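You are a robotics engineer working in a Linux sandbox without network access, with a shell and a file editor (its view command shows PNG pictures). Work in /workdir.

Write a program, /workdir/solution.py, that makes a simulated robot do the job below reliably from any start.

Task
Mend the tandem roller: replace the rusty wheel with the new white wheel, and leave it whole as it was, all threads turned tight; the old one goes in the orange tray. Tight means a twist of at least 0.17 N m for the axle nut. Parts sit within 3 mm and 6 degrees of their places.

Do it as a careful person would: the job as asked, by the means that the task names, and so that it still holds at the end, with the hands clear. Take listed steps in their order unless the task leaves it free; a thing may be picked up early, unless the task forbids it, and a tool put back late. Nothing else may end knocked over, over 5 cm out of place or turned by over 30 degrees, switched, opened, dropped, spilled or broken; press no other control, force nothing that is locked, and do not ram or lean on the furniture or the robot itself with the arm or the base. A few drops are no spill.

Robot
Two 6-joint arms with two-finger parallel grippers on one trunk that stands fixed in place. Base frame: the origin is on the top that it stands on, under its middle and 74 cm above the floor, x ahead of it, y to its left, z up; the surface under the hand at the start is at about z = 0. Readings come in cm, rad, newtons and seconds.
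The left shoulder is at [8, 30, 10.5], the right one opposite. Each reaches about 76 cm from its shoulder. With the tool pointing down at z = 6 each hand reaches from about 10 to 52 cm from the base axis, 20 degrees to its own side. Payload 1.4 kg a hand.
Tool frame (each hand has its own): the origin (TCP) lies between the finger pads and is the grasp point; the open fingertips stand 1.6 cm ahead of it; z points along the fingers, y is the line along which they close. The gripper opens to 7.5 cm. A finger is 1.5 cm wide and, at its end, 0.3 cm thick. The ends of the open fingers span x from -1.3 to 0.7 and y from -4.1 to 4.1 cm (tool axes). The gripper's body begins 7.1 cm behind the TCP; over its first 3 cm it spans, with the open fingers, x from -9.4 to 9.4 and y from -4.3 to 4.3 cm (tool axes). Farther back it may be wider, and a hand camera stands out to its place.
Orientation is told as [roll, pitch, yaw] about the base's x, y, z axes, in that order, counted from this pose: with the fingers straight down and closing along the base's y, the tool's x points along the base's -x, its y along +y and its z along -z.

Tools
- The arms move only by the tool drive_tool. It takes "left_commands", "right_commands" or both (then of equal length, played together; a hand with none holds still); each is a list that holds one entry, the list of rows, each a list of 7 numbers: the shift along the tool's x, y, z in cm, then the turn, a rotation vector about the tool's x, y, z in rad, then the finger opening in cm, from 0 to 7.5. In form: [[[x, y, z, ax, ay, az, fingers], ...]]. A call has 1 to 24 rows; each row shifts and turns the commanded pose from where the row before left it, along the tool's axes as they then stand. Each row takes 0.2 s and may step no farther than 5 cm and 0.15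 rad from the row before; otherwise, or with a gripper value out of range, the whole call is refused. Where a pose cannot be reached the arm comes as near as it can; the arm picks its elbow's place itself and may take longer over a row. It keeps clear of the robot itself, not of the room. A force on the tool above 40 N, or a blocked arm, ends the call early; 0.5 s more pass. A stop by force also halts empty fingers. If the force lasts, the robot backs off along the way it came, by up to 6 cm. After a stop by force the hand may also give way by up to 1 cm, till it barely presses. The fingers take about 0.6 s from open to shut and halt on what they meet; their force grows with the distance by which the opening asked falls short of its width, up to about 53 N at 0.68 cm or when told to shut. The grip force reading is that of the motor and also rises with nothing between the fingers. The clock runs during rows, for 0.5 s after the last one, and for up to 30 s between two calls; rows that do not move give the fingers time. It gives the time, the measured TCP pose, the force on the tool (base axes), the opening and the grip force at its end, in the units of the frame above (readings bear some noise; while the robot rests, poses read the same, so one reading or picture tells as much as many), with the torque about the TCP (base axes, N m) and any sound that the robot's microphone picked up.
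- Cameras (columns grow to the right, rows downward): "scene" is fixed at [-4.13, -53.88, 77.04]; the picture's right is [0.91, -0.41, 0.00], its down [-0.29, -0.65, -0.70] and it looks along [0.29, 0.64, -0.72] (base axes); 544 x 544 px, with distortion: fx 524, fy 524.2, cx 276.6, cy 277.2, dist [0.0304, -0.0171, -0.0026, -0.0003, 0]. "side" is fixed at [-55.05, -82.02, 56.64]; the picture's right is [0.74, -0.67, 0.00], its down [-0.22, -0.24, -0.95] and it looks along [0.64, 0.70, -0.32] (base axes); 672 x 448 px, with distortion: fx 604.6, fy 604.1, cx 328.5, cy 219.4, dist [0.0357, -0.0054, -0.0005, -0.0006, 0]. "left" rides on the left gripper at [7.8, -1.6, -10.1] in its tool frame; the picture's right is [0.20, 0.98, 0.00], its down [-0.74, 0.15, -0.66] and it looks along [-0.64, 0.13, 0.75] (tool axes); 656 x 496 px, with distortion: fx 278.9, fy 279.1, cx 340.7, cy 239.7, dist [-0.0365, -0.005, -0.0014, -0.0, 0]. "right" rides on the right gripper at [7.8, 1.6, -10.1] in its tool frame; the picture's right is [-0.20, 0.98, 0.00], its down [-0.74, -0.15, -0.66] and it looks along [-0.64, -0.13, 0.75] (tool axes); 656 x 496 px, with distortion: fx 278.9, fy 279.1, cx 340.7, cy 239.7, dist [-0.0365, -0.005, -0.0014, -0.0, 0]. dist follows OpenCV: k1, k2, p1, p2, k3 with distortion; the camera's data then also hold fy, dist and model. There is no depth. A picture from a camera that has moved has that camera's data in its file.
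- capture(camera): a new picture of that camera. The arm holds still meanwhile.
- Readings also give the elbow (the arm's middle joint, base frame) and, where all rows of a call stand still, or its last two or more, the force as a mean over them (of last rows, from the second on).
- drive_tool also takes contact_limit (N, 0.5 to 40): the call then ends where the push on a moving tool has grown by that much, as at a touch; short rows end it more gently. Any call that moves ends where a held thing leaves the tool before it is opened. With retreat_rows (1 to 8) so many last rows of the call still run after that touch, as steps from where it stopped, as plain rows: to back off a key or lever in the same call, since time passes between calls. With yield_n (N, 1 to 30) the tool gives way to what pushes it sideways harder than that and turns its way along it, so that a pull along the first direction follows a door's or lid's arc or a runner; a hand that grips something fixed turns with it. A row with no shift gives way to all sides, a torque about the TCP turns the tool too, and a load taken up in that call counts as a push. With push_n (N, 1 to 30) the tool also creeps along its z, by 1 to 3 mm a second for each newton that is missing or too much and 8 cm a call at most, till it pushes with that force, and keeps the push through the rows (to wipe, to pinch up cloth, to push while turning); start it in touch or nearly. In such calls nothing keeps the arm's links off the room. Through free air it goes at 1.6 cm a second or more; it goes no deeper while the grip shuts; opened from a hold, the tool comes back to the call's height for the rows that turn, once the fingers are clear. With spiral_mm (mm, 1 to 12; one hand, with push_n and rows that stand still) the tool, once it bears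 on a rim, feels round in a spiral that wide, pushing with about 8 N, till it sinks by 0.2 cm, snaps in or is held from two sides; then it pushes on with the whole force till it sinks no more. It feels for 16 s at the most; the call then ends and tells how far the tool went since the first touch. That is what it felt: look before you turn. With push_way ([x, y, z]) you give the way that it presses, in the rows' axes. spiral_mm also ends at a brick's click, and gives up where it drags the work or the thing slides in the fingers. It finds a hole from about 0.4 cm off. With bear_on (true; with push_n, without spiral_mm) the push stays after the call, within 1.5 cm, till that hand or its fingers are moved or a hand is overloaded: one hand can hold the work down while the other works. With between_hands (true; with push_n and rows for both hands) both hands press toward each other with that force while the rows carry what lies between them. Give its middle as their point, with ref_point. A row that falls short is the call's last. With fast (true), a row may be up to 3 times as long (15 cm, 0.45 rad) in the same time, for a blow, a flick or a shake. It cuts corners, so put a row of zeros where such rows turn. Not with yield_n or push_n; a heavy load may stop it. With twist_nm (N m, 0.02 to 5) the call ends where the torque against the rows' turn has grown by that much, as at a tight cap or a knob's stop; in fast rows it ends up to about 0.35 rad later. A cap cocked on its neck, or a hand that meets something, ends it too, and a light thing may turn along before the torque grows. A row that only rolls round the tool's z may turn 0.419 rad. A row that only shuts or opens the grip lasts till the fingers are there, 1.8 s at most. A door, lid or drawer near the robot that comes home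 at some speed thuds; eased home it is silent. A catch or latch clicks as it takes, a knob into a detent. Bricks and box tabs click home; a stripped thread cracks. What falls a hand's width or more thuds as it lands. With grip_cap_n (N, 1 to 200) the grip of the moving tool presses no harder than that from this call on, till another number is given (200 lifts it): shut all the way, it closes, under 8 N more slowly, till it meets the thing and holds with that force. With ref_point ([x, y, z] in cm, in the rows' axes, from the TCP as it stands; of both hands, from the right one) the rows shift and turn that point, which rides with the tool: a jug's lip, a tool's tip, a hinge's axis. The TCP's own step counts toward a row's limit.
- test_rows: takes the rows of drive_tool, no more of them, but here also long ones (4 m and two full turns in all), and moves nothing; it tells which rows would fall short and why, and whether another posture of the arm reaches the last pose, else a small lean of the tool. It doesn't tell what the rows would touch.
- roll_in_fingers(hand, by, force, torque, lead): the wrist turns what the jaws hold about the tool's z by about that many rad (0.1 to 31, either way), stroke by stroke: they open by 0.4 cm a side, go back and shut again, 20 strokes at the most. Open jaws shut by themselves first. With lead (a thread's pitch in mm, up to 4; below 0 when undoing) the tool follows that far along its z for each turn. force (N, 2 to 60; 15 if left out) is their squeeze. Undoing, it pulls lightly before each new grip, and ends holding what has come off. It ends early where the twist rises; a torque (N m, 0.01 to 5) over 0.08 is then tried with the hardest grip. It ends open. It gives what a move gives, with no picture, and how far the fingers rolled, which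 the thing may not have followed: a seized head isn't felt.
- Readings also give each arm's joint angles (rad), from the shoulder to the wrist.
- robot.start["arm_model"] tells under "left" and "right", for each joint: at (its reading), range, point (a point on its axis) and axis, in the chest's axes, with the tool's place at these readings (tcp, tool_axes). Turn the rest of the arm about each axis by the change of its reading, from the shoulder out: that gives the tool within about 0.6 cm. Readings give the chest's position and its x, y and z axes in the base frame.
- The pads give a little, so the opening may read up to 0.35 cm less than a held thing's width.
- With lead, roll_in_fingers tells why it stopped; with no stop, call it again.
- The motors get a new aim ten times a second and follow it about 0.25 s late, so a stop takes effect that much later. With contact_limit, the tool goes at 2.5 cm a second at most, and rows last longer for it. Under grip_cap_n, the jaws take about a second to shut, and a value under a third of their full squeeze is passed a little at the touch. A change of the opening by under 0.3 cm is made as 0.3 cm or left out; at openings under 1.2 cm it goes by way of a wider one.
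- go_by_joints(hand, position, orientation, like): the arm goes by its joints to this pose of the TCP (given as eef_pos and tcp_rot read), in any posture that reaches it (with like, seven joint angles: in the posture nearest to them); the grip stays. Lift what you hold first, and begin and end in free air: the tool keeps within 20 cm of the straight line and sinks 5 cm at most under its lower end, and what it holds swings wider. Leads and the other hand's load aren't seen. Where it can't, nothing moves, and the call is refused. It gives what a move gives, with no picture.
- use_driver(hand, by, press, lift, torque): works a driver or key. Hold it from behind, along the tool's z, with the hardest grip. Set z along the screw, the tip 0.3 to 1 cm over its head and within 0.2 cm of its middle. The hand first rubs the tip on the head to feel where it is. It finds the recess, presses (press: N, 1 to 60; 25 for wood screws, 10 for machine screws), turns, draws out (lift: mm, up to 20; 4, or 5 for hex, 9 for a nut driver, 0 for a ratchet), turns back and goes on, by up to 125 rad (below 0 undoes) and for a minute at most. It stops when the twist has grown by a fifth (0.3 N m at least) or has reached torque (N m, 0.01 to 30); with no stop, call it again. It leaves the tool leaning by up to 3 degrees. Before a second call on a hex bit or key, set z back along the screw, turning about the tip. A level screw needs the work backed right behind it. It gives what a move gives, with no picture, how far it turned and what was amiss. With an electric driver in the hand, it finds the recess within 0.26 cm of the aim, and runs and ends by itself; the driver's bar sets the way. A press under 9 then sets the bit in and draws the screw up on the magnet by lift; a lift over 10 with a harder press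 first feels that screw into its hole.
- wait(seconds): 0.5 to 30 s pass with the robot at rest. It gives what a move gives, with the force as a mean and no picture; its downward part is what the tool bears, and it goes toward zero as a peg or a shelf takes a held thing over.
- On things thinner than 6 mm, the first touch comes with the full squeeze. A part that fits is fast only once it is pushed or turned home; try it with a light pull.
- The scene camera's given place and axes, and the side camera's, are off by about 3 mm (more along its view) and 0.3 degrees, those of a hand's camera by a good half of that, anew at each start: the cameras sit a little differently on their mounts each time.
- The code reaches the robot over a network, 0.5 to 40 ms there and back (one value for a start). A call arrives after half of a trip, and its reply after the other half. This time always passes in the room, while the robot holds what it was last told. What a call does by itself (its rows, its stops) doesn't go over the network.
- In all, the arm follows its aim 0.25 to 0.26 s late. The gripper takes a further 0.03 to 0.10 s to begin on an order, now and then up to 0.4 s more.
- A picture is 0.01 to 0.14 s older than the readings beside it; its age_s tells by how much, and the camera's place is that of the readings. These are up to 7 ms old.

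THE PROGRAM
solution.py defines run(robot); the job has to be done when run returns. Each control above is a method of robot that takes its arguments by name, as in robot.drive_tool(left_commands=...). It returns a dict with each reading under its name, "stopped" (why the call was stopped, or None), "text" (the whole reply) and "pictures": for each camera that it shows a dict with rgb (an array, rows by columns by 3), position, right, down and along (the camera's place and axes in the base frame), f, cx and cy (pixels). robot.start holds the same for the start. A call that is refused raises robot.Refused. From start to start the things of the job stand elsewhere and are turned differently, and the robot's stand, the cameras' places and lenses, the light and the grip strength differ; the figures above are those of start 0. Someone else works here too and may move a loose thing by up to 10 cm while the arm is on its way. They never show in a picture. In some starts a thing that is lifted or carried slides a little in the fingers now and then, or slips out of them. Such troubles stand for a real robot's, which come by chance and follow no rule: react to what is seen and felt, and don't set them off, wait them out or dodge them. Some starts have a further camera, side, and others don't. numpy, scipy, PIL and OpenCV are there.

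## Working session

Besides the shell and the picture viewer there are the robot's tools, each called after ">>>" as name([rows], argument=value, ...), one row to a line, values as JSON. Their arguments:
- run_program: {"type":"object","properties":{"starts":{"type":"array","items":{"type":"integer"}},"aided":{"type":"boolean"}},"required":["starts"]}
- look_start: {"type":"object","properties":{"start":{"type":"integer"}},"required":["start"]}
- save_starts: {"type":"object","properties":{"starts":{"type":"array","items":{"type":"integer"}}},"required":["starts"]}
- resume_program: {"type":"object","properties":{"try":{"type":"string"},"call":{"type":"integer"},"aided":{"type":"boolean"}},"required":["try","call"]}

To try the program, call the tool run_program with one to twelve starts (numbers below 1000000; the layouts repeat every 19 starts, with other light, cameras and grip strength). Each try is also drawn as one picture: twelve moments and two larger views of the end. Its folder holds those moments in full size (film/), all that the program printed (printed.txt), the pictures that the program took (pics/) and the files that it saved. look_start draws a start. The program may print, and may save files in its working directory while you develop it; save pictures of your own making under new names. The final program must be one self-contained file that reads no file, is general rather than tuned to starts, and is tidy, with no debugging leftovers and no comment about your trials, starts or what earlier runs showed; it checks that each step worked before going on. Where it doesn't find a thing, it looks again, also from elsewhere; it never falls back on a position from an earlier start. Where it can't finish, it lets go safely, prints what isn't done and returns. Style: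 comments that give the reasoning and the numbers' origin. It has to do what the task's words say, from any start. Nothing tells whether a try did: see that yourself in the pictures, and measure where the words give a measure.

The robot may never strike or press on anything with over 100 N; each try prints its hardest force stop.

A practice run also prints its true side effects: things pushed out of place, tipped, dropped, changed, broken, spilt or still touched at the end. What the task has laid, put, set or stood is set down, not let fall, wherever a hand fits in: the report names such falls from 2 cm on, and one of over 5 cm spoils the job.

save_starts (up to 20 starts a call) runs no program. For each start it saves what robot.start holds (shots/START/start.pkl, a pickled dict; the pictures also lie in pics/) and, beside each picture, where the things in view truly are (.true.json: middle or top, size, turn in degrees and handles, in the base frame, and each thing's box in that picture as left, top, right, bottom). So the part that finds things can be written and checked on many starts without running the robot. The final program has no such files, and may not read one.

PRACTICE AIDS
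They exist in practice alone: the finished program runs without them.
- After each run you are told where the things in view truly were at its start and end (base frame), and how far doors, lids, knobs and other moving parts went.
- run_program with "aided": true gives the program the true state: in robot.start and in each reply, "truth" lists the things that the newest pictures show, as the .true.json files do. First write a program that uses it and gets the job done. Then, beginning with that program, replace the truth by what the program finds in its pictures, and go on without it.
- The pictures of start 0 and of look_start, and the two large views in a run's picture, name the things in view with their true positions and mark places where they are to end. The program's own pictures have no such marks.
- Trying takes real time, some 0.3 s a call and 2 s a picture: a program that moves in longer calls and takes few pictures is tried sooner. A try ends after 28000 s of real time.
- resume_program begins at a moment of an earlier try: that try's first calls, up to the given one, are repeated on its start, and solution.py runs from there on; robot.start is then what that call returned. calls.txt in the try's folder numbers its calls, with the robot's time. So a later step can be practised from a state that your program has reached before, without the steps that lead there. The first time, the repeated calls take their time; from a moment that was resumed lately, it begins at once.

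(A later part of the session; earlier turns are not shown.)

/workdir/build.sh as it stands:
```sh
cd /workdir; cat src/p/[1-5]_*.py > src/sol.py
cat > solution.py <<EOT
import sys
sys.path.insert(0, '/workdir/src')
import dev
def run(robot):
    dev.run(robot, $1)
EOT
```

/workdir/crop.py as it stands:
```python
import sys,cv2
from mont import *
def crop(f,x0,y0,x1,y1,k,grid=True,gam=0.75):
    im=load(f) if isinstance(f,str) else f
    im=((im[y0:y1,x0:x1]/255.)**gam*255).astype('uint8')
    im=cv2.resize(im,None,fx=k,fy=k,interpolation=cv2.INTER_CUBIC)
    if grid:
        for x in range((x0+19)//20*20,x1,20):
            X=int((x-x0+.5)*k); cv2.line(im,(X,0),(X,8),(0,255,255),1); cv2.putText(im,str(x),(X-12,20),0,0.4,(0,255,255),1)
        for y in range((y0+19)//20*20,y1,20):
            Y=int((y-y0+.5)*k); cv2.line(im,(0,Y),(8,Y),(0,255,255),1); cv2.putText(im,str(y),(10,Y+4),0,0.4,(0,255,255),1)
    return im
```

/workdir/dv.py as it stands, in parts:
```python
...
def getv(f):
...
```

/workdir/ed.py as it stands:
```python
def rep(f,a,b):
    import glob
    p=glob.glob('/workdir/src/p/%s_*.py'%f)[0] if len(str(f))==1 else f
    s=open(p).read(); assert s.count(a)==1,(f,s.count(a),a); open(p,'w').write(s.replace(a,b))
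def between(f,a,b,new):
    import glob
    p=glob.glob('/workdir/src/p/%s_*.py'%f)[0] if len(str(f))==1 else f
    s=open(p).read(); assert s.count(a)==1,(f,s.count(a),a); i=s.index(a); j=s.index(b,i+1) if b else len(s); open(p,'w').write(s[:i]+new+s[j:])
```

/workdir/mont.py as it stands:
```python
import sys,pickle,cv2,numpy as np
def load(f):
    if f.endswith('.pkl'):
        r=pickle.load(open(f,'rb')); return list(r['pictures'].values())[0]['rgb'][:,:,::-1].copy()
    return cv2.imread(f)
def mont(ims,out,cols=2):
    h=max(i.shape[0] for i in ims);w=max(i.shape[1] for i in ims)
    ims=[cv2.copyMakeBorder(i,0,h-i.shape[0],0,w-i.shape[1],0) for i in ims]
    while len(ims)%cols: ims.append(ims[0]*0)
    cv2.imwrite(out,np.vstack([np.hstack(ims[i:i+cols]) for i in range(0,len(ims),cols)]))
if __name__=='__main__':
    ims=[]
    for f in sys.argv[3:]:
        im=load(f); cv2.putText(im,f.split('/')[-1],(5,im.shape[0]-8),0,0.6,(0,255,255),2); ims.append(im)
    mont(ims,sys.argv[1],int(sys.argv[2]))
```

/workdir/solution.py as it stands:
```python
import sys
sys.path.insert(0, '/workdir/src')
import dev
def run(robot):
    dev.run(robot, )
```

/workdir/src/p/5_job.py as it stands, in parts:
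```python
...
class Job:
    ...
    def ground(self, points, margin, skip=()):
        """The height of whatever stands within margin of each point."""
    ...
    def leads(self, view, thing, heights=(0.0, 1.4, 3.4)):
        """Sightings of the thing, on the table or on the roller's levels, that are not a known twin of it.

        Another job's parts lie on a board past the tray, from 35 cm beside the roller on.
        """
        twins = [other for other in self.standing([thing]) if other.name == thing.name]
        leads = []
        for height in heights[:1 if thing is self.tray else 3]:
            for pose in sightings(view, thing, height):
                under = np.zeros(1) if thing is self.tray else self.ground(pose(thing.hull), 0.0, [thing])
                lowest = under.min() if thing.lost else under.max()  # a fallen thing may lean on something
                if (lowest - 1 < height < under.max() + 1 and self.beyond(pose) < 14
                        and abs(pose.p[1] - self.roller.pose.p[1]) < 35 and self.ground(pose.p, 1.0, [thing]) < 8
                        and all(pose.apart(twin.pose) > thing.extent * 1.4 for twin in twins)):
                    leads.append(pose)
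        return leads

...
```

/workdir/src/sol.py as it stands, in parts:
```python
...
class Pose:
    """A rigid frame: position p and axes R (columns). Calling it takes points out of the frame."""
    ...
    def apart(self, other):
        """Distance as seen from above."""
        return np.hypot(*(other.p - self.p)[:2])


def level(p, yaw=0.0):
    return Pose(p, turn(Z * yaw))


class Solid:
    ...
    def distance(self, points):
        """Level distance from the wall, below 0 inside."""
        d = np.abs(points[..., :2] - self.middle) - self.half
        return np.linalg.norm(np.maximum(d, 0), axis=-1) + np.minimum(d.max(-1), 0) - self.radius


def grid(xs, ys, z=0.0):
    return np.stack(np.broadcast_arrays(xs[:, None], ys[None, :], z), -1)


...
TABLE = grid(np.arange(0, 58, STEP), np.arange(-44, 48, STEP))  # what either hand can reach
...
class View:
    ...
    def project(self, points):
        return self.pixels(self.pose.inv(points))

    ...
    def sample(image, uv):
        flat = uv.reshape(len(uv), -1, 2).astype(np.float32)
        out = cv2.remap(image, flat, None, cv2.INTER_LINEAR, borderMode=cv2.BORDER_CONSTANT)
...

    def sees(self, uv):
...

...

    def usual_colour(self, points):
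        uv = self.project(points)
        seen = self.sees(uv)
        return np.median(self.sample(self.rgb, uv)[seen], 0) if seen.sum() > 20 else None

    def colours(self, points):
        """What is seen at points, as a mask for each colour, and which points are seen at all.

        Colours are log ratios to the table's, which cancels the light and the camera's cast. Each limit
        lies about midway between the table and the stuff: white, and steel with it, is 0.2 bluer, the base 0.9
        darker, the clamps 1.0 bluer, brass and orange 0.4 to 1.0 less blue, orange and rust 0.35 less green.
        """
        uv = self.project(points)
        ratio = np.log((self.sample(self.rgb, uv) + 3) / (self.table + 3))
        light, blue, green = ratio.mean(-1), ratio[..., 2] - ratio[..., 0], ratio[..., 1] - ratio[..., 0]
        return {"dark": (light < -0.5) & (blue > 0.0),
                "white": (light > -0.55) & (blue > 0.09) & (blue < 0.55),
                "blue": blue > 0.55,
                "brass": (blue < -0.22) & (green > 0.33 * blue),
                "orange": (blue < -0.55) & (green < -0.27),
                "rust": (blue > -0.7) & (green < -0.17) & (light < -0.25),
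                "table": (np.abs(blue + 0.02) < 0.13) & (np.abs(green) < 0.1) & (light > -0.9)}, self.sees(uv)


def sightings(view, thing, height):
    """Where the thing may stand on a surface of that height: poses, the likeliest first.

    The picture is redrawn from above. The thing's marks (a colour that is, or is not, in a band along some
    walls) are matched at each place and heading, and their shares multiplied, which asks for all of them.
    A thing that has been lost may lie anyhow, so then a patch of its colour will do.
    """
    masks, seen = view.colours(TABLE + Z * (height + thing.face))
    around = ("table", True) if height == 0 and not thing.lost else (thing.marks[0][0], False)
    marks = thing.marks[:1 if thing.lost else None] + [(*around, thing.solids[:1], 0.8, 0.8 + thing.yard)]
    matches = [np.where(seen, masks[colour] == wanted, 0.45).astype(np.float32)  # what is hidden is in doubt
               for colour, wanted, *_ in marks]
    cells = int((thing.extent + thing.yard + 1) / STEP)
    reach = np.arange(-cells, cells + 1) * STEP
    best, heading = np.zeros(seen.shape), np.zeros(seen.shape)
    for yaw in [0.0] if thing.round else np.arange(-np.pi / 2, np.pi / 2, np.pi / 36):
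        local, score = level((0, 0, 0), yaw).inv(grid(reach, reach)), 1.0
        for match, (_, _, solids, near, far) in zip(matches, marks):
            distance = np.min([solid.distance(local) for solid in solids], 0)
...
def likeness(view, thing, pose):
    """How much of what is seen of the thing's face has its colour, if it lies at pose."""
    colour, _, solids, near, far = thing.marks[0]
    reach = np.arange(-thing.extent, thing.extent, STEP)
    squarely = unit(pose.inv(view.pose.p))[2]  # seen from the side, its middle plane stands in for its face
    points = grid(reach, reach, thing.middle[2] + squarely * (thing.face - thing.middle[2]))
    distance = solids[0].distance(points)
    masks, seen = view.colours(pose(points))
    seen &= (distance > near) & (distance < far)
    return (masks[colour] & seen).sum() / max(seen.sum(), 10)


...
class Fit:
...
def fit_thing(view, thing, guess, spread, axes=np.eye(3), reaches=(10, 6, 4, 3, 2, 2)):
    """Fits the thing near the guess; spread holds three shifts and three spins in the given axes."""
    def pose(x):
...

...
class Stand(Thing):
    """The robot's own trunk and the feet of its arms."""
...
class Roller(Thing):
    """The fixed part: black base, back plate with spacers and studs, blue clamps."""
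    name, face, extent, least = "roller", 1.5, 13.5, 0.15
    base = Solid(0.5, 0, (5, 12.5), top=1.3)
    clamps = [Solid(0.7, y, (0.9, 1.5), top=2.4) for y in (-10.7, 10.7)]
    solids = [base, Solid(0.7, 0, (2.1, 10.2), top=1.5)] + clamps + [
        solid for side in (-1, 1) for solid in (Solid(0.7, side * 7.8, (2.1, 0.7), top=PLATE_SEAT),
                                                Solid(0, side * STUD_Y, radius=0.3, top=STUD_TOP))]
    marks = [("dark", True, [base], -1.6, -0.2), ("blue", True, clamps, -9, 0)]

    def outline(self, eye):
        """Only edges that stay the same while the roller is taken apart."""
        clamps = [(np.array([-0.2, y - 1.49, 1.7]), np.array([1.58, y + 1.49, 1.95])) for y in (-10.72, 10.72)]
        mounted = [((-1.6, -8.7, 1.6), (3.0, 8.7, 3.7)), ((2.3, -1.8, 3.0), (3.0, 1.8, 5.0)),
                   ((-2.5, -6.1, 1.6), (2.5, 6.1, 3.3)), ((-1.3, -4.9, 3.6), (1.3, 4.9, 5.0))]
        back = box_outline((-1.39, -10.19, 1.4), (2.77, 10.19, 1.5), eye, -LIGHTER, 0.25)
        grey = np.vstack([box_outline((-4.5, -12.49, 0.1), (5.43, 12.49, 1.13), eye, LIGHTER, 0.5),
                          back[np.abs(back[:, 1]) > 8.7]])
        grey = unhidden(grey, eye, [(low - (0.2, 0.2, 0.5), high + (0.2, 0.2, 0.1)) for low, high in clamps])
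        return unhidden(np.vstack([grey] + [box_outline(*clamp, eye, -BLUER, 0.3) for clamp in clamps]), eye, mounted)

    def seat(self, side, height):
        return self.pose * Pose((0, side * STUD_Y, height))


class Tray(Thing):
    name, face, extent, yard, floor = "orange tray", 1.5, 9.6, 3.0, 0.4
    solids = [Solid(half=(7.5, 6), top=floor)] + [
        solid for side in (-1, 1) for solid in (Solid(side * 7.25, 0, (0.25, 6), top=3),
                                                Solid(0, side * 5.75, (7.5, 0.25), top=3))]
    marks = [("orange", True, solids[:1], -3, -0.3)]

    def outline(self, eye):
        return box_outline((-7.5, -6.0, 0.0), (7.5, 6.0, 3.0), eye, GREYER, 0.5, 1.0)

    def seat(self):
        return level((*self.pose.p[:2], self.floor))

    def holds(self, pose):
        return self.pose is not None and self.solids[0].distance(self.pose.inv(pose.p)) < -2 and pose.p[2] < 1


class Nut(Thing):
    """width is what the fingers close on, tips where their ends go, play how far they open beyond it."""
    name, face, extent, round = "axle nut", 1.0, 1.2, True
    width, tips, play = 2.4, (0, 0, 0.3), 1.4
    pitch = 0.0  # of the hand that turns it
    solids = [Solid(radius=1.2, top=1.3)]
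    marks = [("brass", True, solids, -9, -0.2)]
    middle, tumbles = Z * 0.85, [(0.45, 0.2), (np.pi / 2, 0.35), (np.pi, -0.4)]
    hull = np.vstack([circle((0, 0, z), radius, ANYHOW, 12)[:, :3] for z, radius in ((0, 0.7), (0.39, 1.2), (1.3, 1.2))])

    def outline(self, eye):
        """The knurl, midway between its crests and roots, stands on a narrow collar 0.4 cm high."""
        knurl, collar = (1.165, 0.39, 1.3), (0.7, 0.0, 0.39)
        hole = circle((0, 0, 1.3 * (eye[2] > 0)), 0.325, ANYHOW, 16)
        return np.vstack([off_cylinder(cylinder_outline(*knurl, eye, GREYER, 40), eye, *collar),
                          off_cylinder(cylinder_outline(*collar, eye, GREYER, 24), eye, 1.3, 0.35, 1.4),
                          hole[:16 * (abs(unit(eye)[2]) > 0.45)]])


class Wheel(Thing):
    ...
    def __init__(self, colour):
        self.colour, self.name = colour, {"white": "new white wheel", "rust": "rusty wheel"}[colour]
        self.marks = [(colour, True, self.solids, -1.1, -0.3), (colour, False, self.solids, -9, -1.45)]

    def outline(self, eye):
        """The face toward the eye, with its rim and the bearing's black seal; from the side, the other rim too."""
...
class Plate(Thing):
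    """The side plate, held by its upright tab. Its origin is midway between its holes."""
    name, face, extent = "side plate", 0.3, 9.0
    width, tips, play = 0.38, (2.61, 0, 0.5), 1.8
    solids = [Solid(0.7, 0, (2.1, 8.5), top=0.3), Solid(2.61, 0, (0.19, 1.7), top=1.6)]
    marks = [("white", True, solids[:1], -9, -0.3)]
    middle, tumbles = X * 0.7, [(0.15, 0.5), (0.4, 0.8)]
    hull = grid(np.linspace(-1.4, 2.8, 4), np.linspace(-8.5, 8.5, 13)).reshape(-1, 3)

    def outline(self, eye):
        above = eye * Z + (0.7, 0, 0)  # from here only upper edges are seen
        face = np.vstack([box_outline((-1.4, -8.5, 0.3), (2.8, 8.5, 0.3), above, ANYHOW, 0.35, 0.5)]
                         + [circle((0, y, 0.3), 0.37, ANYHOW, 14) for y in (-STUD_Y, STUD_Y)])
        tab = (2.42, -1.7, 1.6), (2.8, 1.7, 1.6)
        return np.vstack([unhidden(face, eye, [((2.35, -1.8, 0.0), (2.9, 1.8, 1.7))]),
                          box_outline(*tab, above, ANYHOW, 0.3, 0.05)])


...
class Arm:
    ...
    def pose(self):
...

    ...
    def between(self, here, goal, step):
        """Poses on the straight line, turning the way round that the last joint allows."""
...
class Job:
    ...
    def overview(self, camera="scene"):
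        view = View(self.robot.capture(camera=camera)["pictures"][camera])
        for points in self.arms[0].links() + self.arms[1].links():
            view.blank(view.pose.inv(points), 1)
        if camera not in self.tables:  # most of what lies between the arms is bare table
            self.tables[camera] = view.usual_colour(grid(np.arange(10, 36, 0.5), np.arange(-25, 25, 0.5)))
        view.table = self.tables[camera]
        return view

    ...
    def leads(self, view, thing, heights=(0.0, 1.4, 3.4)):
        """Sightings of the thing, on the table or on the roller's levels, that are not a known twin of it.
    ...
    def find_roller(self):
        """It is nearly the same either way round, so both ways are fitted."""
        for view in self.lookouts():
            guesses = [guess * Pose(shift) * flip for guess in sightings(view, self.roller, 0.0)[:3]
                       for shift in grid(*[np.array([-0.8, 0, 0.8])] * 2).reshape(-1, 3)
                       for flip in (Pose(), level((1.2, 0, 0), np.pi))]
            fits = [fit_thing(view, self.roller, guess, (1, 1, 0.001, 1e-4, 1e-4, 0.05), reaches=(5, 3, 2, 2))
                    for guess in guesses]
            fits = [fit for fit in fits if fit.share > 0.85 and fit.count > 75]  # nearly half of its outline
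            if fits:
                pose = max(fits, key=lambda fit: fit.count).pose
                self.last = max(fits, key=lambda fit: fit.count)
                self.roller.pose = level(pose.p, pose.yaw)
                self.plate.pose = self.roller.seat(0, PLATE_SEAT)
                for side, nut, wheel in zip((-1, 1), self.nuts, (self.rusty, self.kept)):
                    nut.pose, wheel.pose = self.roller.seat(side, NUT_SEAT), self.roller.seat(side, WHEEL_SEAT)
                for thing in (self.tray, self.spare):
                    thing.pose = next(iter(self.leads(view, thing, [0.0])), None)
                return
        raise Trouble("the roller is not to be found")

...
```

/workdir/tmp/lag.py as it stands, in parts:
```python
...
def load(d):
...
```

View /workdir/tmp/o.png

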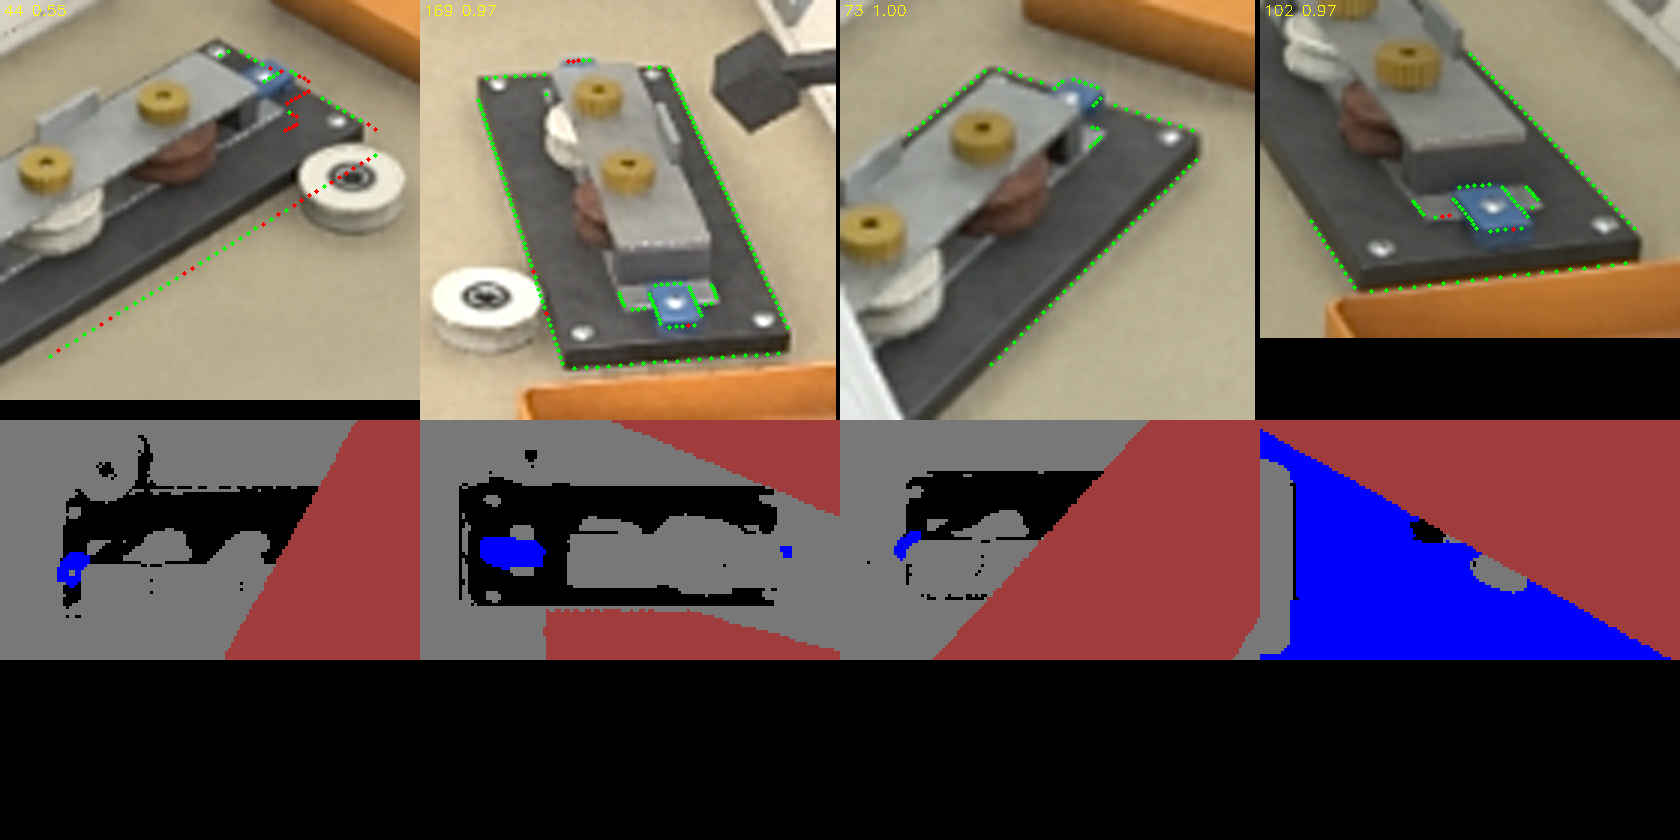

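>>> save_starts(starts=[100,101,102,103,104,105,106,107,108,109,110,111,112,113,114,115,116,117,118,119])

```text
shots/100: start.pkl, pics/000_scene.true.json, pics/000_right.true.json, pics/000_left.true.json, pics/000_side.true.json
shots/101: start.pkl, pics/000_scene.true.json, pics/000_right.true.json, pics/000_left.true.json, pics/000_side.true.json
shots/102: start.pkl, pics/000_scene.true.json, pics/000_right.true.json, pics/000_left.true.json, pics/000_side.true.json
shots/103: start.pkl, pics/000_scene.true.json, pics/000_right.true.json, pics/000_left.true.json, pics/000_side.true.json
shots/104: start.pkl, pics/000_scene.true.json, pics/000_right.true.json, pics/000_left.true.json, pics/000_side.true.json
shots/105: start.pkl, pics/000_scene.true.json, pics/000_right.true.json, pics/000_left.true.json, pics/000_side.true.json
shots/106: start.pkl, pics/000_scene.true.json, pics/000_right.true.json, pics/000_left.true.json, pics/000_side.true.json
shots/107: start.pkl, pics/000_scene.true.json, pics/000_right.true.json, pics/000_left.true.json, pics/000_side.true.json
shots/108: start.pkl, pics/000_scene.true.json, pics/000_right.true.json, pics/000_left.true.json, pics/000_side.true.json
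shots/109: start.pkl, pics/000_scene.true.json, pics/000_right.true.json, pics/000_left.true.json, pics/000_side.true.json
shots/110: start.pkl, pics/000_scene.true.json, pics/000_right.true.json, pics/000_left.true.json, pics/000_side.true.json
shots/111: start.pkl, pics/000_scene.true.json, pics/000_right.true.json, pics/000_left.true.json, pics/000_side.true.json
shots/112: start.pkl, pics/000_scene.true.json, pics/000_right.true.json, pics/000_left.true.json, pics/000_side.true.json
shots/113: start.pkl, pics/000_scene.true.json, pics/000_right.true.json, pics/000_left.true.json, pics/000_side.true.json
shots/114: start.pkl, pics/000_scene.true.json, pics/000_right.true.json, pics/000_left.true.json, pics/000_side.true.json
shots/115: start.pkl, pics/000_scene.true.json, pics/000_right.true.json, pics/000_left.true.json, pics/000_side.true.json
shots/116: start.pkl, pics/000_scene.true.json, pics/000_right.true.json, pics/000_left.true.json, pics/000_side.true.json
shots/117: start.pkl, pics/000_scene.true.json, pics/000_right.true.json, pics/000_left.true.json, pics/000_side.true.json
shots/118: start.pkl, pics/000_scene.true.json, pics/000_right.true.json, pics/000_left.true.json, pics/000_side.true.json
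shots/119: start.pkl, pics/000_scene.true.json, pics/000_right.true.json, pics/000_left.true.json, pics/000_side.true.json
```

>>> save_starts(starts=[120,121,122,123,124,125,126,127,128,129,130,131,132,133,134,135,136,137,138,139])

```text
shots/120: start.pkl, pics/000_scene.true.json, pics/000_right.true.json, pics/000_left.true.json, pics/000_side.true.json
shots/121: start.pkl, pics/000_scene.true.json, pics/000_right.true.json, pics/000_left.true.json, pics/000_side.true.json
shots/122: start.pkl, pics/000_scene.true.json, pics/000_right.true.json, pics/000_left.true.json, pics/000_side.true.json
shots/123: start.pkl, pics/000_scene.true.json, pics/000_right.true.json, pics/000_left.true.json, pics/000_side.true.json
shots/124: start.pkl, pics/000_scene.true.json, pics/000_right.true.json, pics/000_left.true.json, pics/000_side.true.json
shots/125: start.pkl, pics/000_scene.true.json, pics/000_right.true.json, pics/000_left.true.json, pics/000_side.true.json
shots/126: start.pkl, pics/000_scene.true.json, pics/000_right.true.json, pics/000_left.true.json, pics/000_side.true.json
shots/127: start.pkl, pics/000_scene.true.json, pics/000_right.true.json, pics/000_left.true.json, pics/000_side.true.json
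shots/128: start.pkl, pics/000_scene.true.json, pics/000_right.true.json, pics/000_left.true.json, pics/000_side.true.json
shots/129: start.pkl, pics/000_scene.true.json, pics/000_right.true.json, pics/000_left.true.json, pics/000_side.true.json
shots/130: start.pkl, pics/000_scene.true.json, pics/000_right.true.json, pics/000_left.true.json, pics/000_side.true.json
shots/131: start.pkl, pics/000_scene.true.json, pics/000_right.true.json, pics/000_left.true.json, pics/000_side.true.json
shots/132: start.pkl, pics/000_scene.true.json, pics/000_right.true.json, pics/000_left.true.json, pics/000_side.true.json
shots/133: start.pkl, pics/000_scene.true.json, pics/000_right.true.json, pics/000_left.true.json, pics/000_side.true.json
shots/134: start.pkl, pics/000_scene.true.json, pics/000_right.true.json, pics/000_left.true.json, pics/000_side.true.json
shots/135: start.pkl, pics/000_scene.true.json, pics/000_right.true.json, pics/000_left.true.json, pics/000_side.true.json
shots/136: start.pkl, pics/000_scene.true.json, pics/000_right.true.json, pics/000_left.true.json, pics/000_side.true.json
shots/137: start.pkl, pics/000_scene.true.json, pics/000_right.true.json, pics/000_left.true.json, pics/000_side.true.json
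shots/138: start.pkl, pics/000_scene.true.json, pics/000_right.true.json, pics/000_left.true.json, pics/000_side.true.json
shots/139: start.pkl, pics/000_scene.true.json, pics/000_right.true.json, pics/000_left.true.json, pics/000_side.true.json
```

>>> save_starts(starts=[140,141,142,143,144,145,146,147,148,149,150,151,152,153,154,155,156])

```text
shots/140: start.pkl, pics/000_scene.true.json, pics/000_right.true.json, pics/000_left.true.json, pics/000_side.true.json
shots/141: start.pkl, pics/000_scene.true.json, pics/000_right.true.json, pics/000_left.true.json, pics/000_side.true.json
shots/142: start.pkl, pics/000_scene.true.json, pics/000_right.true.json, pics/000_left.true.json, pics/000_side.true.json
shots/143: start.pkl, pics/000_scene.true.json, pics/000_right.true.json, pics/000_left.true.json, pics/000_side.true.json
shots/144: start.pkl, pics/000_scene.true.json, pics/000_right.true.json, pics/000_left.true.json, pics/000_side.true.json
shots/145: start.pkl, pics/000_scene.true.json, pics/000_right.true.json, pics/000_left.true.json, pics/000_side.true.json
shots/146: start.pkl, pics/000_scene.true.json, pics/000_right.true.json, pics/000_left.true.json, pics/000_side.true.json
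shots/147: start.pkl, pics/000_scene.true.json, pics/000_right.true.json, pics/000_left.true.json, pics/000_side.true.json
shots/148: start.pkl, pics/000_scene.true.json, pics/000_right.true.json, pics/000_left.true.json, pics/000_side.true.json
shots/149: start.pkl, pics/000_scene.true.json, pics/000_right.true.json, pics/000_left.true.json, pics/000_side.true.json
shots/150: start.pkl, pics/000_scene.true.json, pics/000_right.true.json, pics/000_left.true.json, pics/000_side.true.json
shots/151: start.pkl, pics/000_scene.true.json, pics/000_right.true.json, pics/000_left.true.json, pics/000_side.true.json
shots/152: start.pkl, pics/000_scene.true.json, pics/000_right.true.json, pics/000_left.true.json, pics/000_side.true.json
shots/153: start.pkl, pics/000_scene.true.json, pics/000_right.true.json, pics/000_left.true.json, pics/000_side.true.json
shots/154: start.pkl, pics/000_scene.true.json, pics/000_right.true.json, pics/000_left.true.json, pics/000_side.true.json
shots/155: start.pkl, pics/000_scene.true.json, pics/000_right.true.json, pics/000_left.true.json, pics/000_side.true.json
shots/156: start.pkl, pics/000_scene.true.json, pics/000_right.true.json, pics/000_left.true.json, pics/000_side.true.json
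```

```bash
cd /workdir && cat > tmp/st.py <<'E'
import sys,json,pickle,time,glob; sys.path.insert(0,'/workdir/src')
from sol import *
np.set_printoptions(precision=2,suppress=True,linewidth=200)
class R:
    def __init__(s,st): s.start=st
    def capture(s,camera): return s.start
out=[];col={'scene':[],'side':[],'left':[],'right':[]}
for s in list(range(19))+list(range(100,157)):
    st=pickle.load(open(f'shots/{s}/start.pkl','rb'))
    T=sum((json.load(open(f))['things'] for f in glob.glob(f'shots/{s}/pics/*.true.json')),[])
    o=np.array([t['centre'] for t in T if t['name']=='side plate'][0])-(0.7,0,4.1)
    j=Job(R(st)); row=[s,s%19,np.array(st['pictures']['scene']['position']).round()]
    for cam in ('scene','side'):
        if cam not in st['pictures']: continue
        v=j.overview(cam)
        x=max((fit_thing(v,j.roller,level(o+d),(1,1,.001,1e-4,1e-4,.05),reaches=(5,3,2,2)) for d in grid(*[np.array([-1,0,1])]*2).reshape(-1,3)),key=lambda f:f.evidence)
        row+=[cam,int(x.count),round(float(x.share),2),(x.pose.p-o)[:2].round(1)]
        if cam=='scene':
            t=v.table; col[cam].append([t.mean(),np.log(t[2]/t[0]),np.log(t[1]/t[0])])
    out.append(row)
for r in sorted(out,key=lambda r:r[4])[:22]: print(*r)
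print('side in',sum(len(r)>7 for r in out),'of',len(out))
for k,c in col.items():
    if c: print(k,np.percentile(c,[0,5,50,95,100],axis=0).T)
print('max err',np.abs([r[6] for r in out]).max(0))
E
python tmp/st.py
```

```text
147 14 [-25. -92.  76.] scene 62 1.0 [ 0.5 -0.2] side 62 0.9 [-0.7 -0.4]
15 15 [-45.  72.  82.] scene 67 0.86 [ 1.3 -0.2] side 172 0.98 [0.1 0.4]
133 0 [-42. -81.  77.] scene 69 0.97 [-0.8 -0.7] side 73 1.0 [ 0.  -0.2]
151 18 [-29.  55.  60.] scene 71 0.96 [ 0.2 -0.6] side 118 0.89 [-0.4  0.1]
16 16 [-19.  67.  60.] scene 73 1.0 [-0.3 -0.3] side 103 0.97 [ 0.3 -0.3]
121 7 [-18.  51.  66.] scene 74 0.96 [ 0.5 -0. ] side 52 1.0 [-0.5 -0.4]
127 13 [-15. -62.  61.] scene 77 0.99 [-0.3 -0.4] side 64 0.98 [-0. -0.]
12 12 [-33.  45.  67.] scene 80 1.0 [-0.5  0.7] side 33 0.97 [-0.2 -0.4]
101 6 [-13. -58.  67.] scene 80 1.0 [-0.1 -0.5] side 126 0.8 [-0.2 -0.3]
131 17 [-26. -79.  95.] scene 80 0.96 [-0.2  0.2] side 80 0.82 [-0.2 -0.9]
130 16 [-49. -80.  82.] scene 83 0.97 [1.  0.2] side 62 1.0 [ 0.1 -0. ]
104 9 [-44. -74.  85.] scene 87 0.97 [-0.3  1.3] side 113 0.82 [ 0.1 -0.5]
2 2 [-23. -65.  64.] scene 91 0.98 [0.2 0.6] side 70 1.0 [0.4 0.2]
105 10 [-40.  65. 100.] scene 91 1.0 [-0.1 -0.6] side 129 0.94 [-0.3  0.6]
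107 12 [-22.  41.  80.] scene 98 1.0 [ 0.9 -0.2] side 130 0.78 [0.1 1.4]
108 13 [-23. -78.  96.] scene 99 0.98 [-0.2  0.1] side 68 1.0 [ 0.6 -0.3]
120 6 [ -8. -53.  74.] scene 99 0.94 [-0.4  0.2] side 96 0.94 [-0.4 -0.4]
134 1 [-13. -53.  63.] scene 99 0.97 [-0.2 -0.2] side 47 0.82 [ 0.1 -1. ]
0 0 [ -4. -54.  77.] scene 100 1.0 [-0.  -0.2] side 61 0.94 [-0.7 -0.4]
154 2 [-18.  58.  75.] scene 103 1.0 [ 0.2 -0.4] side 69 1.0 [0.3 0.5]
3 3 [-62.  69.  79.] scene 105 0.98 [-0.6  0.2] side 108 0.95 [ 0.1 -0. ]
129 15 [-24. -68. 103.] scene 112 0.96 [0.6 0.7] side 54 0.89 [-0.5  0. ]
side in 76 of 76
scene [[107.86 125.06 137.96 159.   171.88]
 [ -0.51  -0.42  -0.34  -0.24  -0.18]
 [ -0.17  -0.15  -0.09  -0.05  -0.02]]
max err [1.3 1.3]
```

```bash
cd /workdir && python - <<'E'
from ed import *
between(2,'''    def usual_colour(self''','''    def colours(self''','''    def table_colour(self):
        """The usual colour of what looks tan on the table; casts make its blue 0.6 to 0.85 of its red."""
        uv = self.project(TABLE[::2, ::2])
        rgb = self.sample(self.rgb, uv)[self.sees(uv)]
        tan = rgb[(rgb[:, 2] > 0.55 * rgb[:, 0]) & (rgb[:, 2] < 0.87 * rgb[:, 0]) & (rgb[:, 0] > 60)]
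        return np.median(tan if len(tan) else self.rgb.reshape(-1, 3), 0)

''')
rep(2,'''        return {"dark": (light < -0.5) & (blue > 0.0),
''','''        return {"dark": (light < -0.5) & (blue > 0.0),
                "dim": light < -0.15,
''')
rep(3,'''        self.marks = [(colour, True, self.solids, -1.1, -0.3), (colour, False, self.solids, -9, -1.45)]
''','''        bearing = ("dim", True) if colour == "white" else (colour, False)
        self.marks = [(colour, True, self.solids, -1.1, -0.3), (*bearing, self.solids, -9, -1.45)]
''')
rep(5,'''        if camera not in self.tables:  # most of what lies between the arms is bare table
            self.tables[camera] = view.usual_colour(grid(np.arange(10, 36, 0.5), np.arange(-25, 25, 0.5)))
        view.table = self.tables[camera]
''','''        view.table = self.tables.setdefault(camera, view.table_colour())
''')
rep(5,'''sightings(view, self.roller, 0.0)[:3]''','''sightings(view, self.roller, 0.0)''')
rep(5,'''fit.share > 0.85 and fit.count > 75]  # nearly half of its outline''','''fit.share > 0.8 and fit.count > 50]  # a quarter of its outline''')
rep(3,'''"roller", 1.5, 13.5, 0.15''','''"roller", 1.5, 13.5, 0.1''')
E
sh build.sh ""
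cat > tmp/det.py <<'E'
import sys,json,pickle,time,glob; sys.path.insert(0,'/workdir/src')
from sol import *
np.set_printoptions(precision=2,suppress=True,linewidth=200)
class R:
    def __init__(s,st): s.start=st
    def capture(s,camera): return s.start
cam=sys.argv[1]; part=int(sys.argv[2]); n=0
for s in (list(range(19))+list(range(100,157)))[part::2]:
    st=pickle.load(open(f'shots/{s}/start.pkl','rb'))
    T=sum((json.load(open(f))['things'] for f in glob.glob(f'shots/{s}/pics/*.true.json')),[])
    w=np.array(([t['centre'] for t in T if t['name']=='white wheel' and t['centre'][2]<1]+[[0,0,0]])[0])
    o=np.array([t['centre'] for t in T if t['name']=='side plate'][0])-(0.7,0,4.1)
    j=Job(R(st)); t=time.time(); v=j.overview(cam); j.lookouts=lambda: [v]
    try: j.find_roller()
    except Trouble: print(s,"ROLLER not found",[((p.p-o)[:2].round(1),round(np.degrees(p.yaw)),round(float(p.score),2)) for p in sightings(v,j.roller,0)]); continue
    bad=[]
    if j.roller.pose.apart(Pose(o))>1.6 or abs(j.roller.pose.yaw)>0.03: bad.append(f'ROLLER {j.roller.pose.p-o} {np.degrees(j.roller.pose.yaw):.1f} {j.last.count} {j.last.share:.2f}')
    for th,p in ((j.tray,o+(0,-23.5,0)),(j.spare,w)):
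        vis=v.sees(v.project(grid(np.linspace(-1,1,7)*th.extent*.6,np.linspace(-1,1,7)*th.extent*.6,1.5)+p*(1,1,0))).mean()
        if (th.pose is None and vis>.6) or (th.pose is not None and th.pose.apart(Pose(p))>2.5): bad.append(f'{th.name} vis {vis:.1f} '+str([((l.p-p)[:2].round(1).tolist(),round(float(l.score),2)) for l in j.leads(v,th,[0.0])]))
    n+=not bad
    if bad: print(s,*bad)
print('good',n)
E
(python tmp/det.py scene 0 > tmp/r0.txt & python tmp/det.py scene 1 > tmp/r1.txt; wait); cat tmp/r0.txt tmp/r1.txt | cut -c1-220
```

```text
16 new white wheel vis 1.0 [([-7.8, 16.2], 0.52), ([-0.2, 0.2], 0.38)]
107 new white wheel vis 1.0 [([-13.0, 13.4], 0.65), ([0.7, -0.2], 0.56), ([-9.6, 13.4], 0.44)]
109 orange tray vis 0.3 [([-2.1, -1.8], 0.44)]
111 new white wheel vis 1.0 [([-7.5, 15.9], 0.67), ([-0.2, 0.4], 0.56)]
123 new white wheel vis 0.1 [([-17.4, 0.9], 0.66)]
135 new white wheel vis 1.0 [([-8.6, 13.3], 0.64), ([-0.4, 0.1], 0.51), ([-5.2, 13.3], 0.42)]
141 new white wheel vis 1.0 [([-17.5, 5.4], 0.67), ([-14.0, 5.4], 0.4)]
149 new white wheel vis 1.0 [([-7.5, 15.4], 0.61), ([-7.8, -28.1], 0.37)]
151 orange tray vis 1.0 [([2.9, -1.5], 0.76), ([-7.8, -0.8], 0.37)]
good 29
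5 new white wheel vis 0.8 []
9 new white wheel vis 0.0 [([-16.2, 1.4], 0.44)]
13 orange tray vis 0.3 [([-2.3, -1.2], 0.48)]
15 orange tray vis 1.0 [([2.5, -1.5], 0.76), ([-12.5, 44.2], 0.35)] new white wheel vis 1.0 [([-21.0, 30.5], 0.61), ([1.2, -0.2], 0.57), ([21.8, 28.8], 0.38)]
114 new white wheel vis 0.2 [([-14.0, -0.7], 0.62), ([-10.5, -0.9], 0.45)]
116 new white wheel vis 1.0 [([-9.2, 13.3], 0.62)]
142 new white wheel vis 0.0 [([-19.2, 0.7], 0.61)]
146 new white wheel vis 0.0 [([-15.6, -0.5], 0.66), ([-12.1, -0.8], 0.44)]
148 orange tray vis 0.3 [([-2.3, -1.2], 0.4)]
154 new white wheel vis 1.0 [([-8.4, 13.3], 0.56), ([0.1, -0.2], 0.47)]
good 28
```

```bash
cd /workdir && python - <<'E'
from ed import *
rep(2,'''                "dim": light < -0.15,
                "white": (light > -0.55) & (blue > 0.09) & (blue < 0.55),
''','''                "grey": (light > -0.55) & (blue > 0.09) & (blue < 0.55),  # steel, or white in the shade
                "white": (light > -0.15) & (blue > 0.08) & (blue < 0.55),
''')
rep(2,'''white, and steel with it, is 0.2 bluer''','''white and steel are 0.2 bluer''')
rep(2,'''    around = ("table", True) if height == 0 and not thing.lost else (thing.marks[0][0], False)
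    marks = thing.marks[:1 if thing.lost else None] + [(*around, thing.solids[:1], 0.8, 0.8 + thing.yard)]
''','''    marks = [(thing.colour, *thing.marks[0][1:])] if thing.lost else thing.marks
    around = ("table", True) if height == 0 and not thing.lost else (marks[0][0], False)
    marks = marks + [(*around, thing.solids[:1], 0.8, 0.8 + thing.yard)]
''')
rep(2,'''    colour, _, solids, near, far = thing.marks[0]
''','''    _, _, solids, near, far = thing.marks[0]
''')
rep(2,'return (masks[colour] & seen)','return (masks[thing.colour] & seen)')
rep(3,'''        self.colour, self.name = colour, {"white": "new white wheel", "rust": "rusty wheel"}[colour]
        bearing = ("dim", True) if colour == "white" else (colour, False)
        self.marks = [(colour, True, self.solids, -1.1, -0.3), (*bearing, self.solids, -9, -1.45)]
''','''        self.name, self.colour = {"white": ("new white wheel", "grey"), "rust": ("rusty wheel", "rust")}[colour]
        self.marks = [(colour, True, self.solids, -1.1, -0.3), (colour, False, self.solids, -9, -1.45)]
''')
rep(3,'''    name, face, extent, yard, floor = "orange tray", 1.5, 9.6, 3.0, 0.4''','''    name, colour, face, extent, yard, floor = "orange tray", "orange", 1.5, 9.6, 3.0, 0.4''')
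rep(3,'''[("orange", True, solids''','''[(colour, True, solids''')
rep(3,'''    name, face, extent, round = "axle nut", 1.0, 1.2, True''','''    name, colour, face, extent, round = "axle nut", "brass", 1.0, 1.2, True''')
rep(3,'''[("brass", True, solids''','''[(colour, True, solids''')
rep(3,'''    name, face, extent = "side plate", 0.3, 9.0''','''    name, colour, face, extent = "side plate", "grey", 0.3, 9.0''')
rep(3,'''[("white", True, solids[:1], -9''','''[(colour, True, solids[:1], -9''')
rep(5,'''                        and abs(pose.p[1] - self.roller.pose.p[1]) < 35 and self.ground(pose.p, 1.0, [thing]) < 8
''','''                        and abs(pose.p[1] - self.roller.pose.p[1]) < 35
                        and all(solid.distance(pose.p) > 1 for solid in Stand.solids)
''')
E
sh build.sh ""
(python tmp/det.py scene 0 > tmp/r0.txt & python tmp/det.py scene 1 > tmp/r1.txt; wait); cat tmp/r0.txt tmp/r1.txt | grep -v "^[0-9]* orange tray vis[^n]*$" | cut -c1-220
(python tmp/det.py side 0 > tmp/r0.txt & python tmp/det.py side 1 > tmp/r1.txt; wait); cat tmp/r0.txt tmp/r1.txt | grep -c "ROLLER not";  cat tmp/r0.txt tmp/r1.txt | grep  "ROLLER \[" | cut -c1-100;  grep -h "ROLLER not" tmp/r0.txt | head -5 | cut -c1-200
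```

```text
141 new white wheel vis 1.0 []
149 new white wheel vis 1.0 []
good 34
5 new white wheel vis 0.8 []
116 new white wheel vis 1.0 []
good 33
10
0 ROLLER [ 0.21 -0.45  0.  ] 179.6 59 0.92
10 ROLLER [0.95 0.1  0.  ] 179.3 65 0.98 orange tray vis 0.5 [([2.2, -1.5], 0.54)]
18 ROLLER [0.63 1.5  0.  ] -0.2 51 1.00
109 ROLLER [1.44 0.48 0.  ] 179.8 67 0.97
111 ROLLER [1.84 0.67 0.  ] 179.1 71 0.99 orange tray vis 0.6 [([3.9, -1.0], 0.49), ([-6.8, -1.5], 0
115 ROLLER [ 0.48 -0.4   0.  ] 179.7 63 0.98
127 ROLLER [ 0.9  -0.06 -0.  ] -179.9 53 0.83
147 ROLLER [ 0.23 -0.28  0.  ] 179.3 64 0.93 orange tray vis 0.4 [([0.9, -2.8], 0.44)] new white whe
149 ROLLER [ 0.79  0.2  -0.  ] -179.6 64 0.97 orange tray vis 1.0 [([3.7, -1.0], 0.58)]
5 ROLLER [1.16 0.33 0.  ] 179.7 67 0.99 orange tray vis 0.6 [([2.7, -1.2], 0.55), ([-8.0, -1.5], 0.3
120 ROLLER [ 0.63 -0.4   0.  ] 179.5 97 0.95 orange tray vis 1.0 [([5.0, -1.2], 0.5), ([-13.8, 46.5]
136 ROLLER [ 0.31 -0.79  0.  ] 178.5 52 0.98 orange tray vis 0.8 [([2.5, -1.0], 0.61)]
142 ROLLER [ 1.02 -0.54  0.  ] 180.0 66 0.97 orange tray vis 0.5 [([-1.5, -2.0], 0.44)]
154 ROLLER [1.21 0.53 0.  ] -179.9 58 0.84
12 ROLLER not found [(array([-3.3, -1.2]), -20, 0.14), (array([-32. ,  24.5]), -65, 0.14), (array([-12. , -14.8]), -35, 0.13), (array([-23.8,  36.8]), 0, 0.13), (array([ 5.7, 10.5]), -55, 0.12)]
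103 ROLLER not found [(array([0.7, 1.8]), -5, 0.18), (array([-22. , -20.8]), -35, 0.16), (array([-15. ,   1.2]), -25, 0.13), (array([-8. , 16.5]), -25, 0.13), (array([ 8.7, 25.5]), -25, 0.11)]
125 ROLLER not found [(array([-0.5,  0.2]), 0, 0.26), (array([25. , -2.2]), -90, 0.13), (array([-28.6, -22.2]), -5, 0.13), (array([-26.8,  10.5]), -5, 0.13), (array([-27.6,  -4. ]), -5, 0.13)]
135 ROLLER not found [(array([-0.1,  1.2]), 0, 0.27), (array([-23.6, -28. ]), -5, 0.18), (array([-24.6, -13.5]), 10, 0.14), (array([-23.6,  28.2]), -5, 0.13), (array([-25.3,   6.8]), -5, 0.13)]
```

```bash
cd /workdir && cat > tmp/one.py <<'E'
import sys; sys.path.insert(0,'/workdir')
from dv import *
D=[]
for d in sorted(glob.glob('runs/019_*')+glob.glob('runs/023_*')+glob.glob('runs/026_*')):
    for side in ('left','right'):
        for f in sorted(glob.glob(f'{d}/v*_{side}.pkl'))[:1]:
            v=getv(f)
            if v.table is None: continue
            r=np.log(v.table_colour()/v.table); D.append([r.mean(),r[2]-r[0],r[1]-r[0],np.log(v.table[2]/v.table[0]),v.table.mean()/100])
print(len(D)); print(np.percentile(D,[0,10,50,90,100],axis=0).T)
E
python tmp/one.py; sed -n '/STEP 10/,/Trouble/p' runs/026_start9/log.txt | cut -c1-200 | tail -32
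```

```text
28
[[-0.16 -0.1  -0.03  0.04  0.09]
 [-0.05 -0.04 -0.01  0.    0.05]
 [-0.02 -0.01 -0.    0.    0.01]
 [-0.41 -0.39 -0.3  -0.24 -0.21]
 [ 1.11  1.19  1.35  1.53  1.66]]
[298 551s] go left [-9.26 -3.68  1.88] -60 tilt 0
[300 554s] look left 46 1.0 corr [-0.11 -0.05 -0.11] [ 0.1  0.2 -0.4] at [-9.57 -3.79  4.02] yaw -61 tilt 0.4 w 3.76
[300 554s]    seen1 axle nut 56 1.0 [-9.19 -3.91 -0.17] tilt 0.5 yaw 59.9 1.0 true [-9.2 -3.7  0. ] tilt 0 yaw -10.0
[301 555s]    travel [-9.19 -3.91  4.02] -> [-9.34 -3.94  3.93] yaw -60 tilt 0.1 w 3.76 g 0.1 F [-3.1, 4.9, -0.4] T -0.05
[302 556s]    travel [-9.19 -3.91  1.73] -> [-9.25 -3.94  1.69] yaw -60 tilt 0.1 w 3.76 g 0.1 F [-0.7, -1.0, 1.7] T 0.05
[303 557s]    jaws 1.4 [-9.22 -3.93  1.68] yaw -60 tilt 0.1 w 2.24 g 49.0 F [-0.9, -1.0, 4.4] T 0.04
[304 559s]    travel [-9.22 -3.93  3.05] -> [-9.31 -3.71  2.6 ] yaw -60 tilt 0.9 w 2.24 g 49.3 F [0.4, -1.3, -2.1] T 0.0
[305 560s]    travel [-9.22 -3.93  3.35] -> [-9.29 -3.75  2.91] yaw -60 tilt 0.8 w 2.24 g 49.3 F [-0.5, -0.1, -2.6] T 0.01
[306 560s] look left 36 1.0 corr [-0.09  0.   -0.06] [ 0.   0.1 -0.1] at [-9.38 -3.75  2.85] yaw -61 tilt 0.9 w 2.24
[306 560s]    held axle nut 56 0.97 [-9.42 -3.66  1.  ] tilt 2.4 yaw -60.6 [0.07 0.01 1.85] x [ 0.07  0.01  0.   -0.    0.03  0.  ] true [-9.5 -3.6  1.1] tilt 1 yaw -12.0
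[306 560s] go left [-0.02 -3.6   6.05] -135 tilt 1
[307 561s]    travel [-9.38 -3.75  3.39] -> [-9.4  -3.74  3.15] yaw -61 tilt 1.0 w 2.24 g 49.2 F [-0.5, 0.8, -3.6] T 0.04
[309 564s] look left 81 1.0 corr [-0.11 -0.09 -0.03] [-0.3  0.1 -0.2] at [-0.15 -3.65  7.17] yaw -135 tilt 1.5 w 2.24
[309 564s]    held axle nut 54 0.96 [-0.18 -3.67  5.29] tilt 1.4 yaw -134.9 [0.01 0.02 1.88] x [-0.06  0.    0.03 -0.   -0.02  0.  ] true [ 0.  -3.5  5.5] tilt 1 yaw -86.0
[310 566s]    travel [-0.02 -3.59  6.68] -> [-0.2  -3.57  6.38] yaw -135 tilt 0.7 w 2.24 g 49.2 F [3.6, -4.0, 0.8] T -0.02
[315 569s]    settle 1.64 calls 5
[316 569s] look left 82 1.0 corr [0.14 0.1  0.01] [-0.1  0.   0.3] at [ 0.09 -3.51  6.44] yaw -136 tilt 0.4 w 2.24
[316 569s]    held axle nut 54 0.96 [ 0.1  -3.5   4.56] tilt 0.4 yaw -135.9 [0.03 0.01 1.88] x [ 0.02 -0.01  0.    0.    0.01 -0.  ] true [ 0.2 -3.3  4.8] tilt 0 yaw -87.0
[318 571s] look left 82 1.0 corr [0.09 0.05 0.05] [ 0. -0. -0.] at [ 0.09 -3.5   6.26] yaw -135 tilt 0.5 w 2.24
[318 571s]    held axle nut 54 0.96 [ 0.11 -3.5   4.39] tilt 0.1 yaw -134.9 [0.04 0.01 1.86] x [ 0.01  0.   -0.01  0.   -0.   -0.  ] true [ 0.2 -3.3  4.6] tilt 0 yaw -86.0
[321 577s] look left 80 1.0 corr [-0.14 -0.11  0.01] [-0.1  0.1 -0.3] at [ 0.11 -3.66  6.26] yaw -135 tilt 0.8 w 2.24
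[321 577s]    held axle nut 55 0.95 [ 0.15 -3.66  4.39] tilt 0.8 yaw -134.8 [0.05 0.01 1.87] x [ 0.01 -0.    0.    0.    0.01 -0.  ] true [ 0.2 -3.5  4.6] tilt 1 yaw -86.0
[324 582s] look left 80 1.0 corr [ 0.08  0.01 -0.03] [ 0.  -0.   0.2] at [ 0.37 -3.69  6.25] yaw -135 tilt 1.4 w 2.24
[324 582s]    held axle nut 55 0.95 [ 0.39 -3.71  4.38] tilt 0.7 yaw -134.6 [0.04 0.01 1.88] x [-0.01 -0.    0.01  0.   -0.   -0.  ] true [ 0.5 -3.5  4.6] tilt 1 yaw -86.0
[325 584s]    travel [-0.01 -3.59  5.88] -> [ 0.29 -3.76  6.22] yaw -135 tilt 1.4 w 2.24 g 49.5 F [3.4, -4.4, 5.5] T 0.03
[326 585s]    jaws 3.8 [ 0.37 -3.72  6.22] yaw -135 tilt 1.4 w 3.84 g 0.0 F [1.3, -0.8, 0.2] T 0.02
[327 586s]    travel [ 0.37 -3.72  8.48] -> [ 0.38 -3.76  8.45] yaw -135 tilt 1.4 w 3.84 g 0.0 F [-1.6, 2.5, -1.5] T -0.01
[328 586s] look left 79 1.0 corr [ 0.02  0.01 -0.03] [-0.1 -0.2  0.1] at [ 0.4  -3.75  8.42] yaw -135 tilt 1.5 w 3.84
[328 586s]    NOT1 axle nut 9 0.16 [ 0.06 -3.92  4.34] tilt 0.0 yaw -134.8 0.27 true [ 0.9 -3.1  3. ] tilt 50 yaw -80.0
[328 586s]    NOT4 axle nut 9 0.16 [ 0.06 -3.92  4.34] tilt 0.0 yaw -134.8 0.27 true [ 0.9 -3.1  3. ] tilt 50 yaw -80.0
[328 586s]    NOT100 axle nut 10 0.19 [ 0.16 -3.16  4.57] tilt 28.2 yaw -131.1 0.44 true [ 0.9 -3.1  3. ] tilt 50 yaw -80.0
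[328 586s] PRINT Trouble: the axle nut does not lie where it was put.
```

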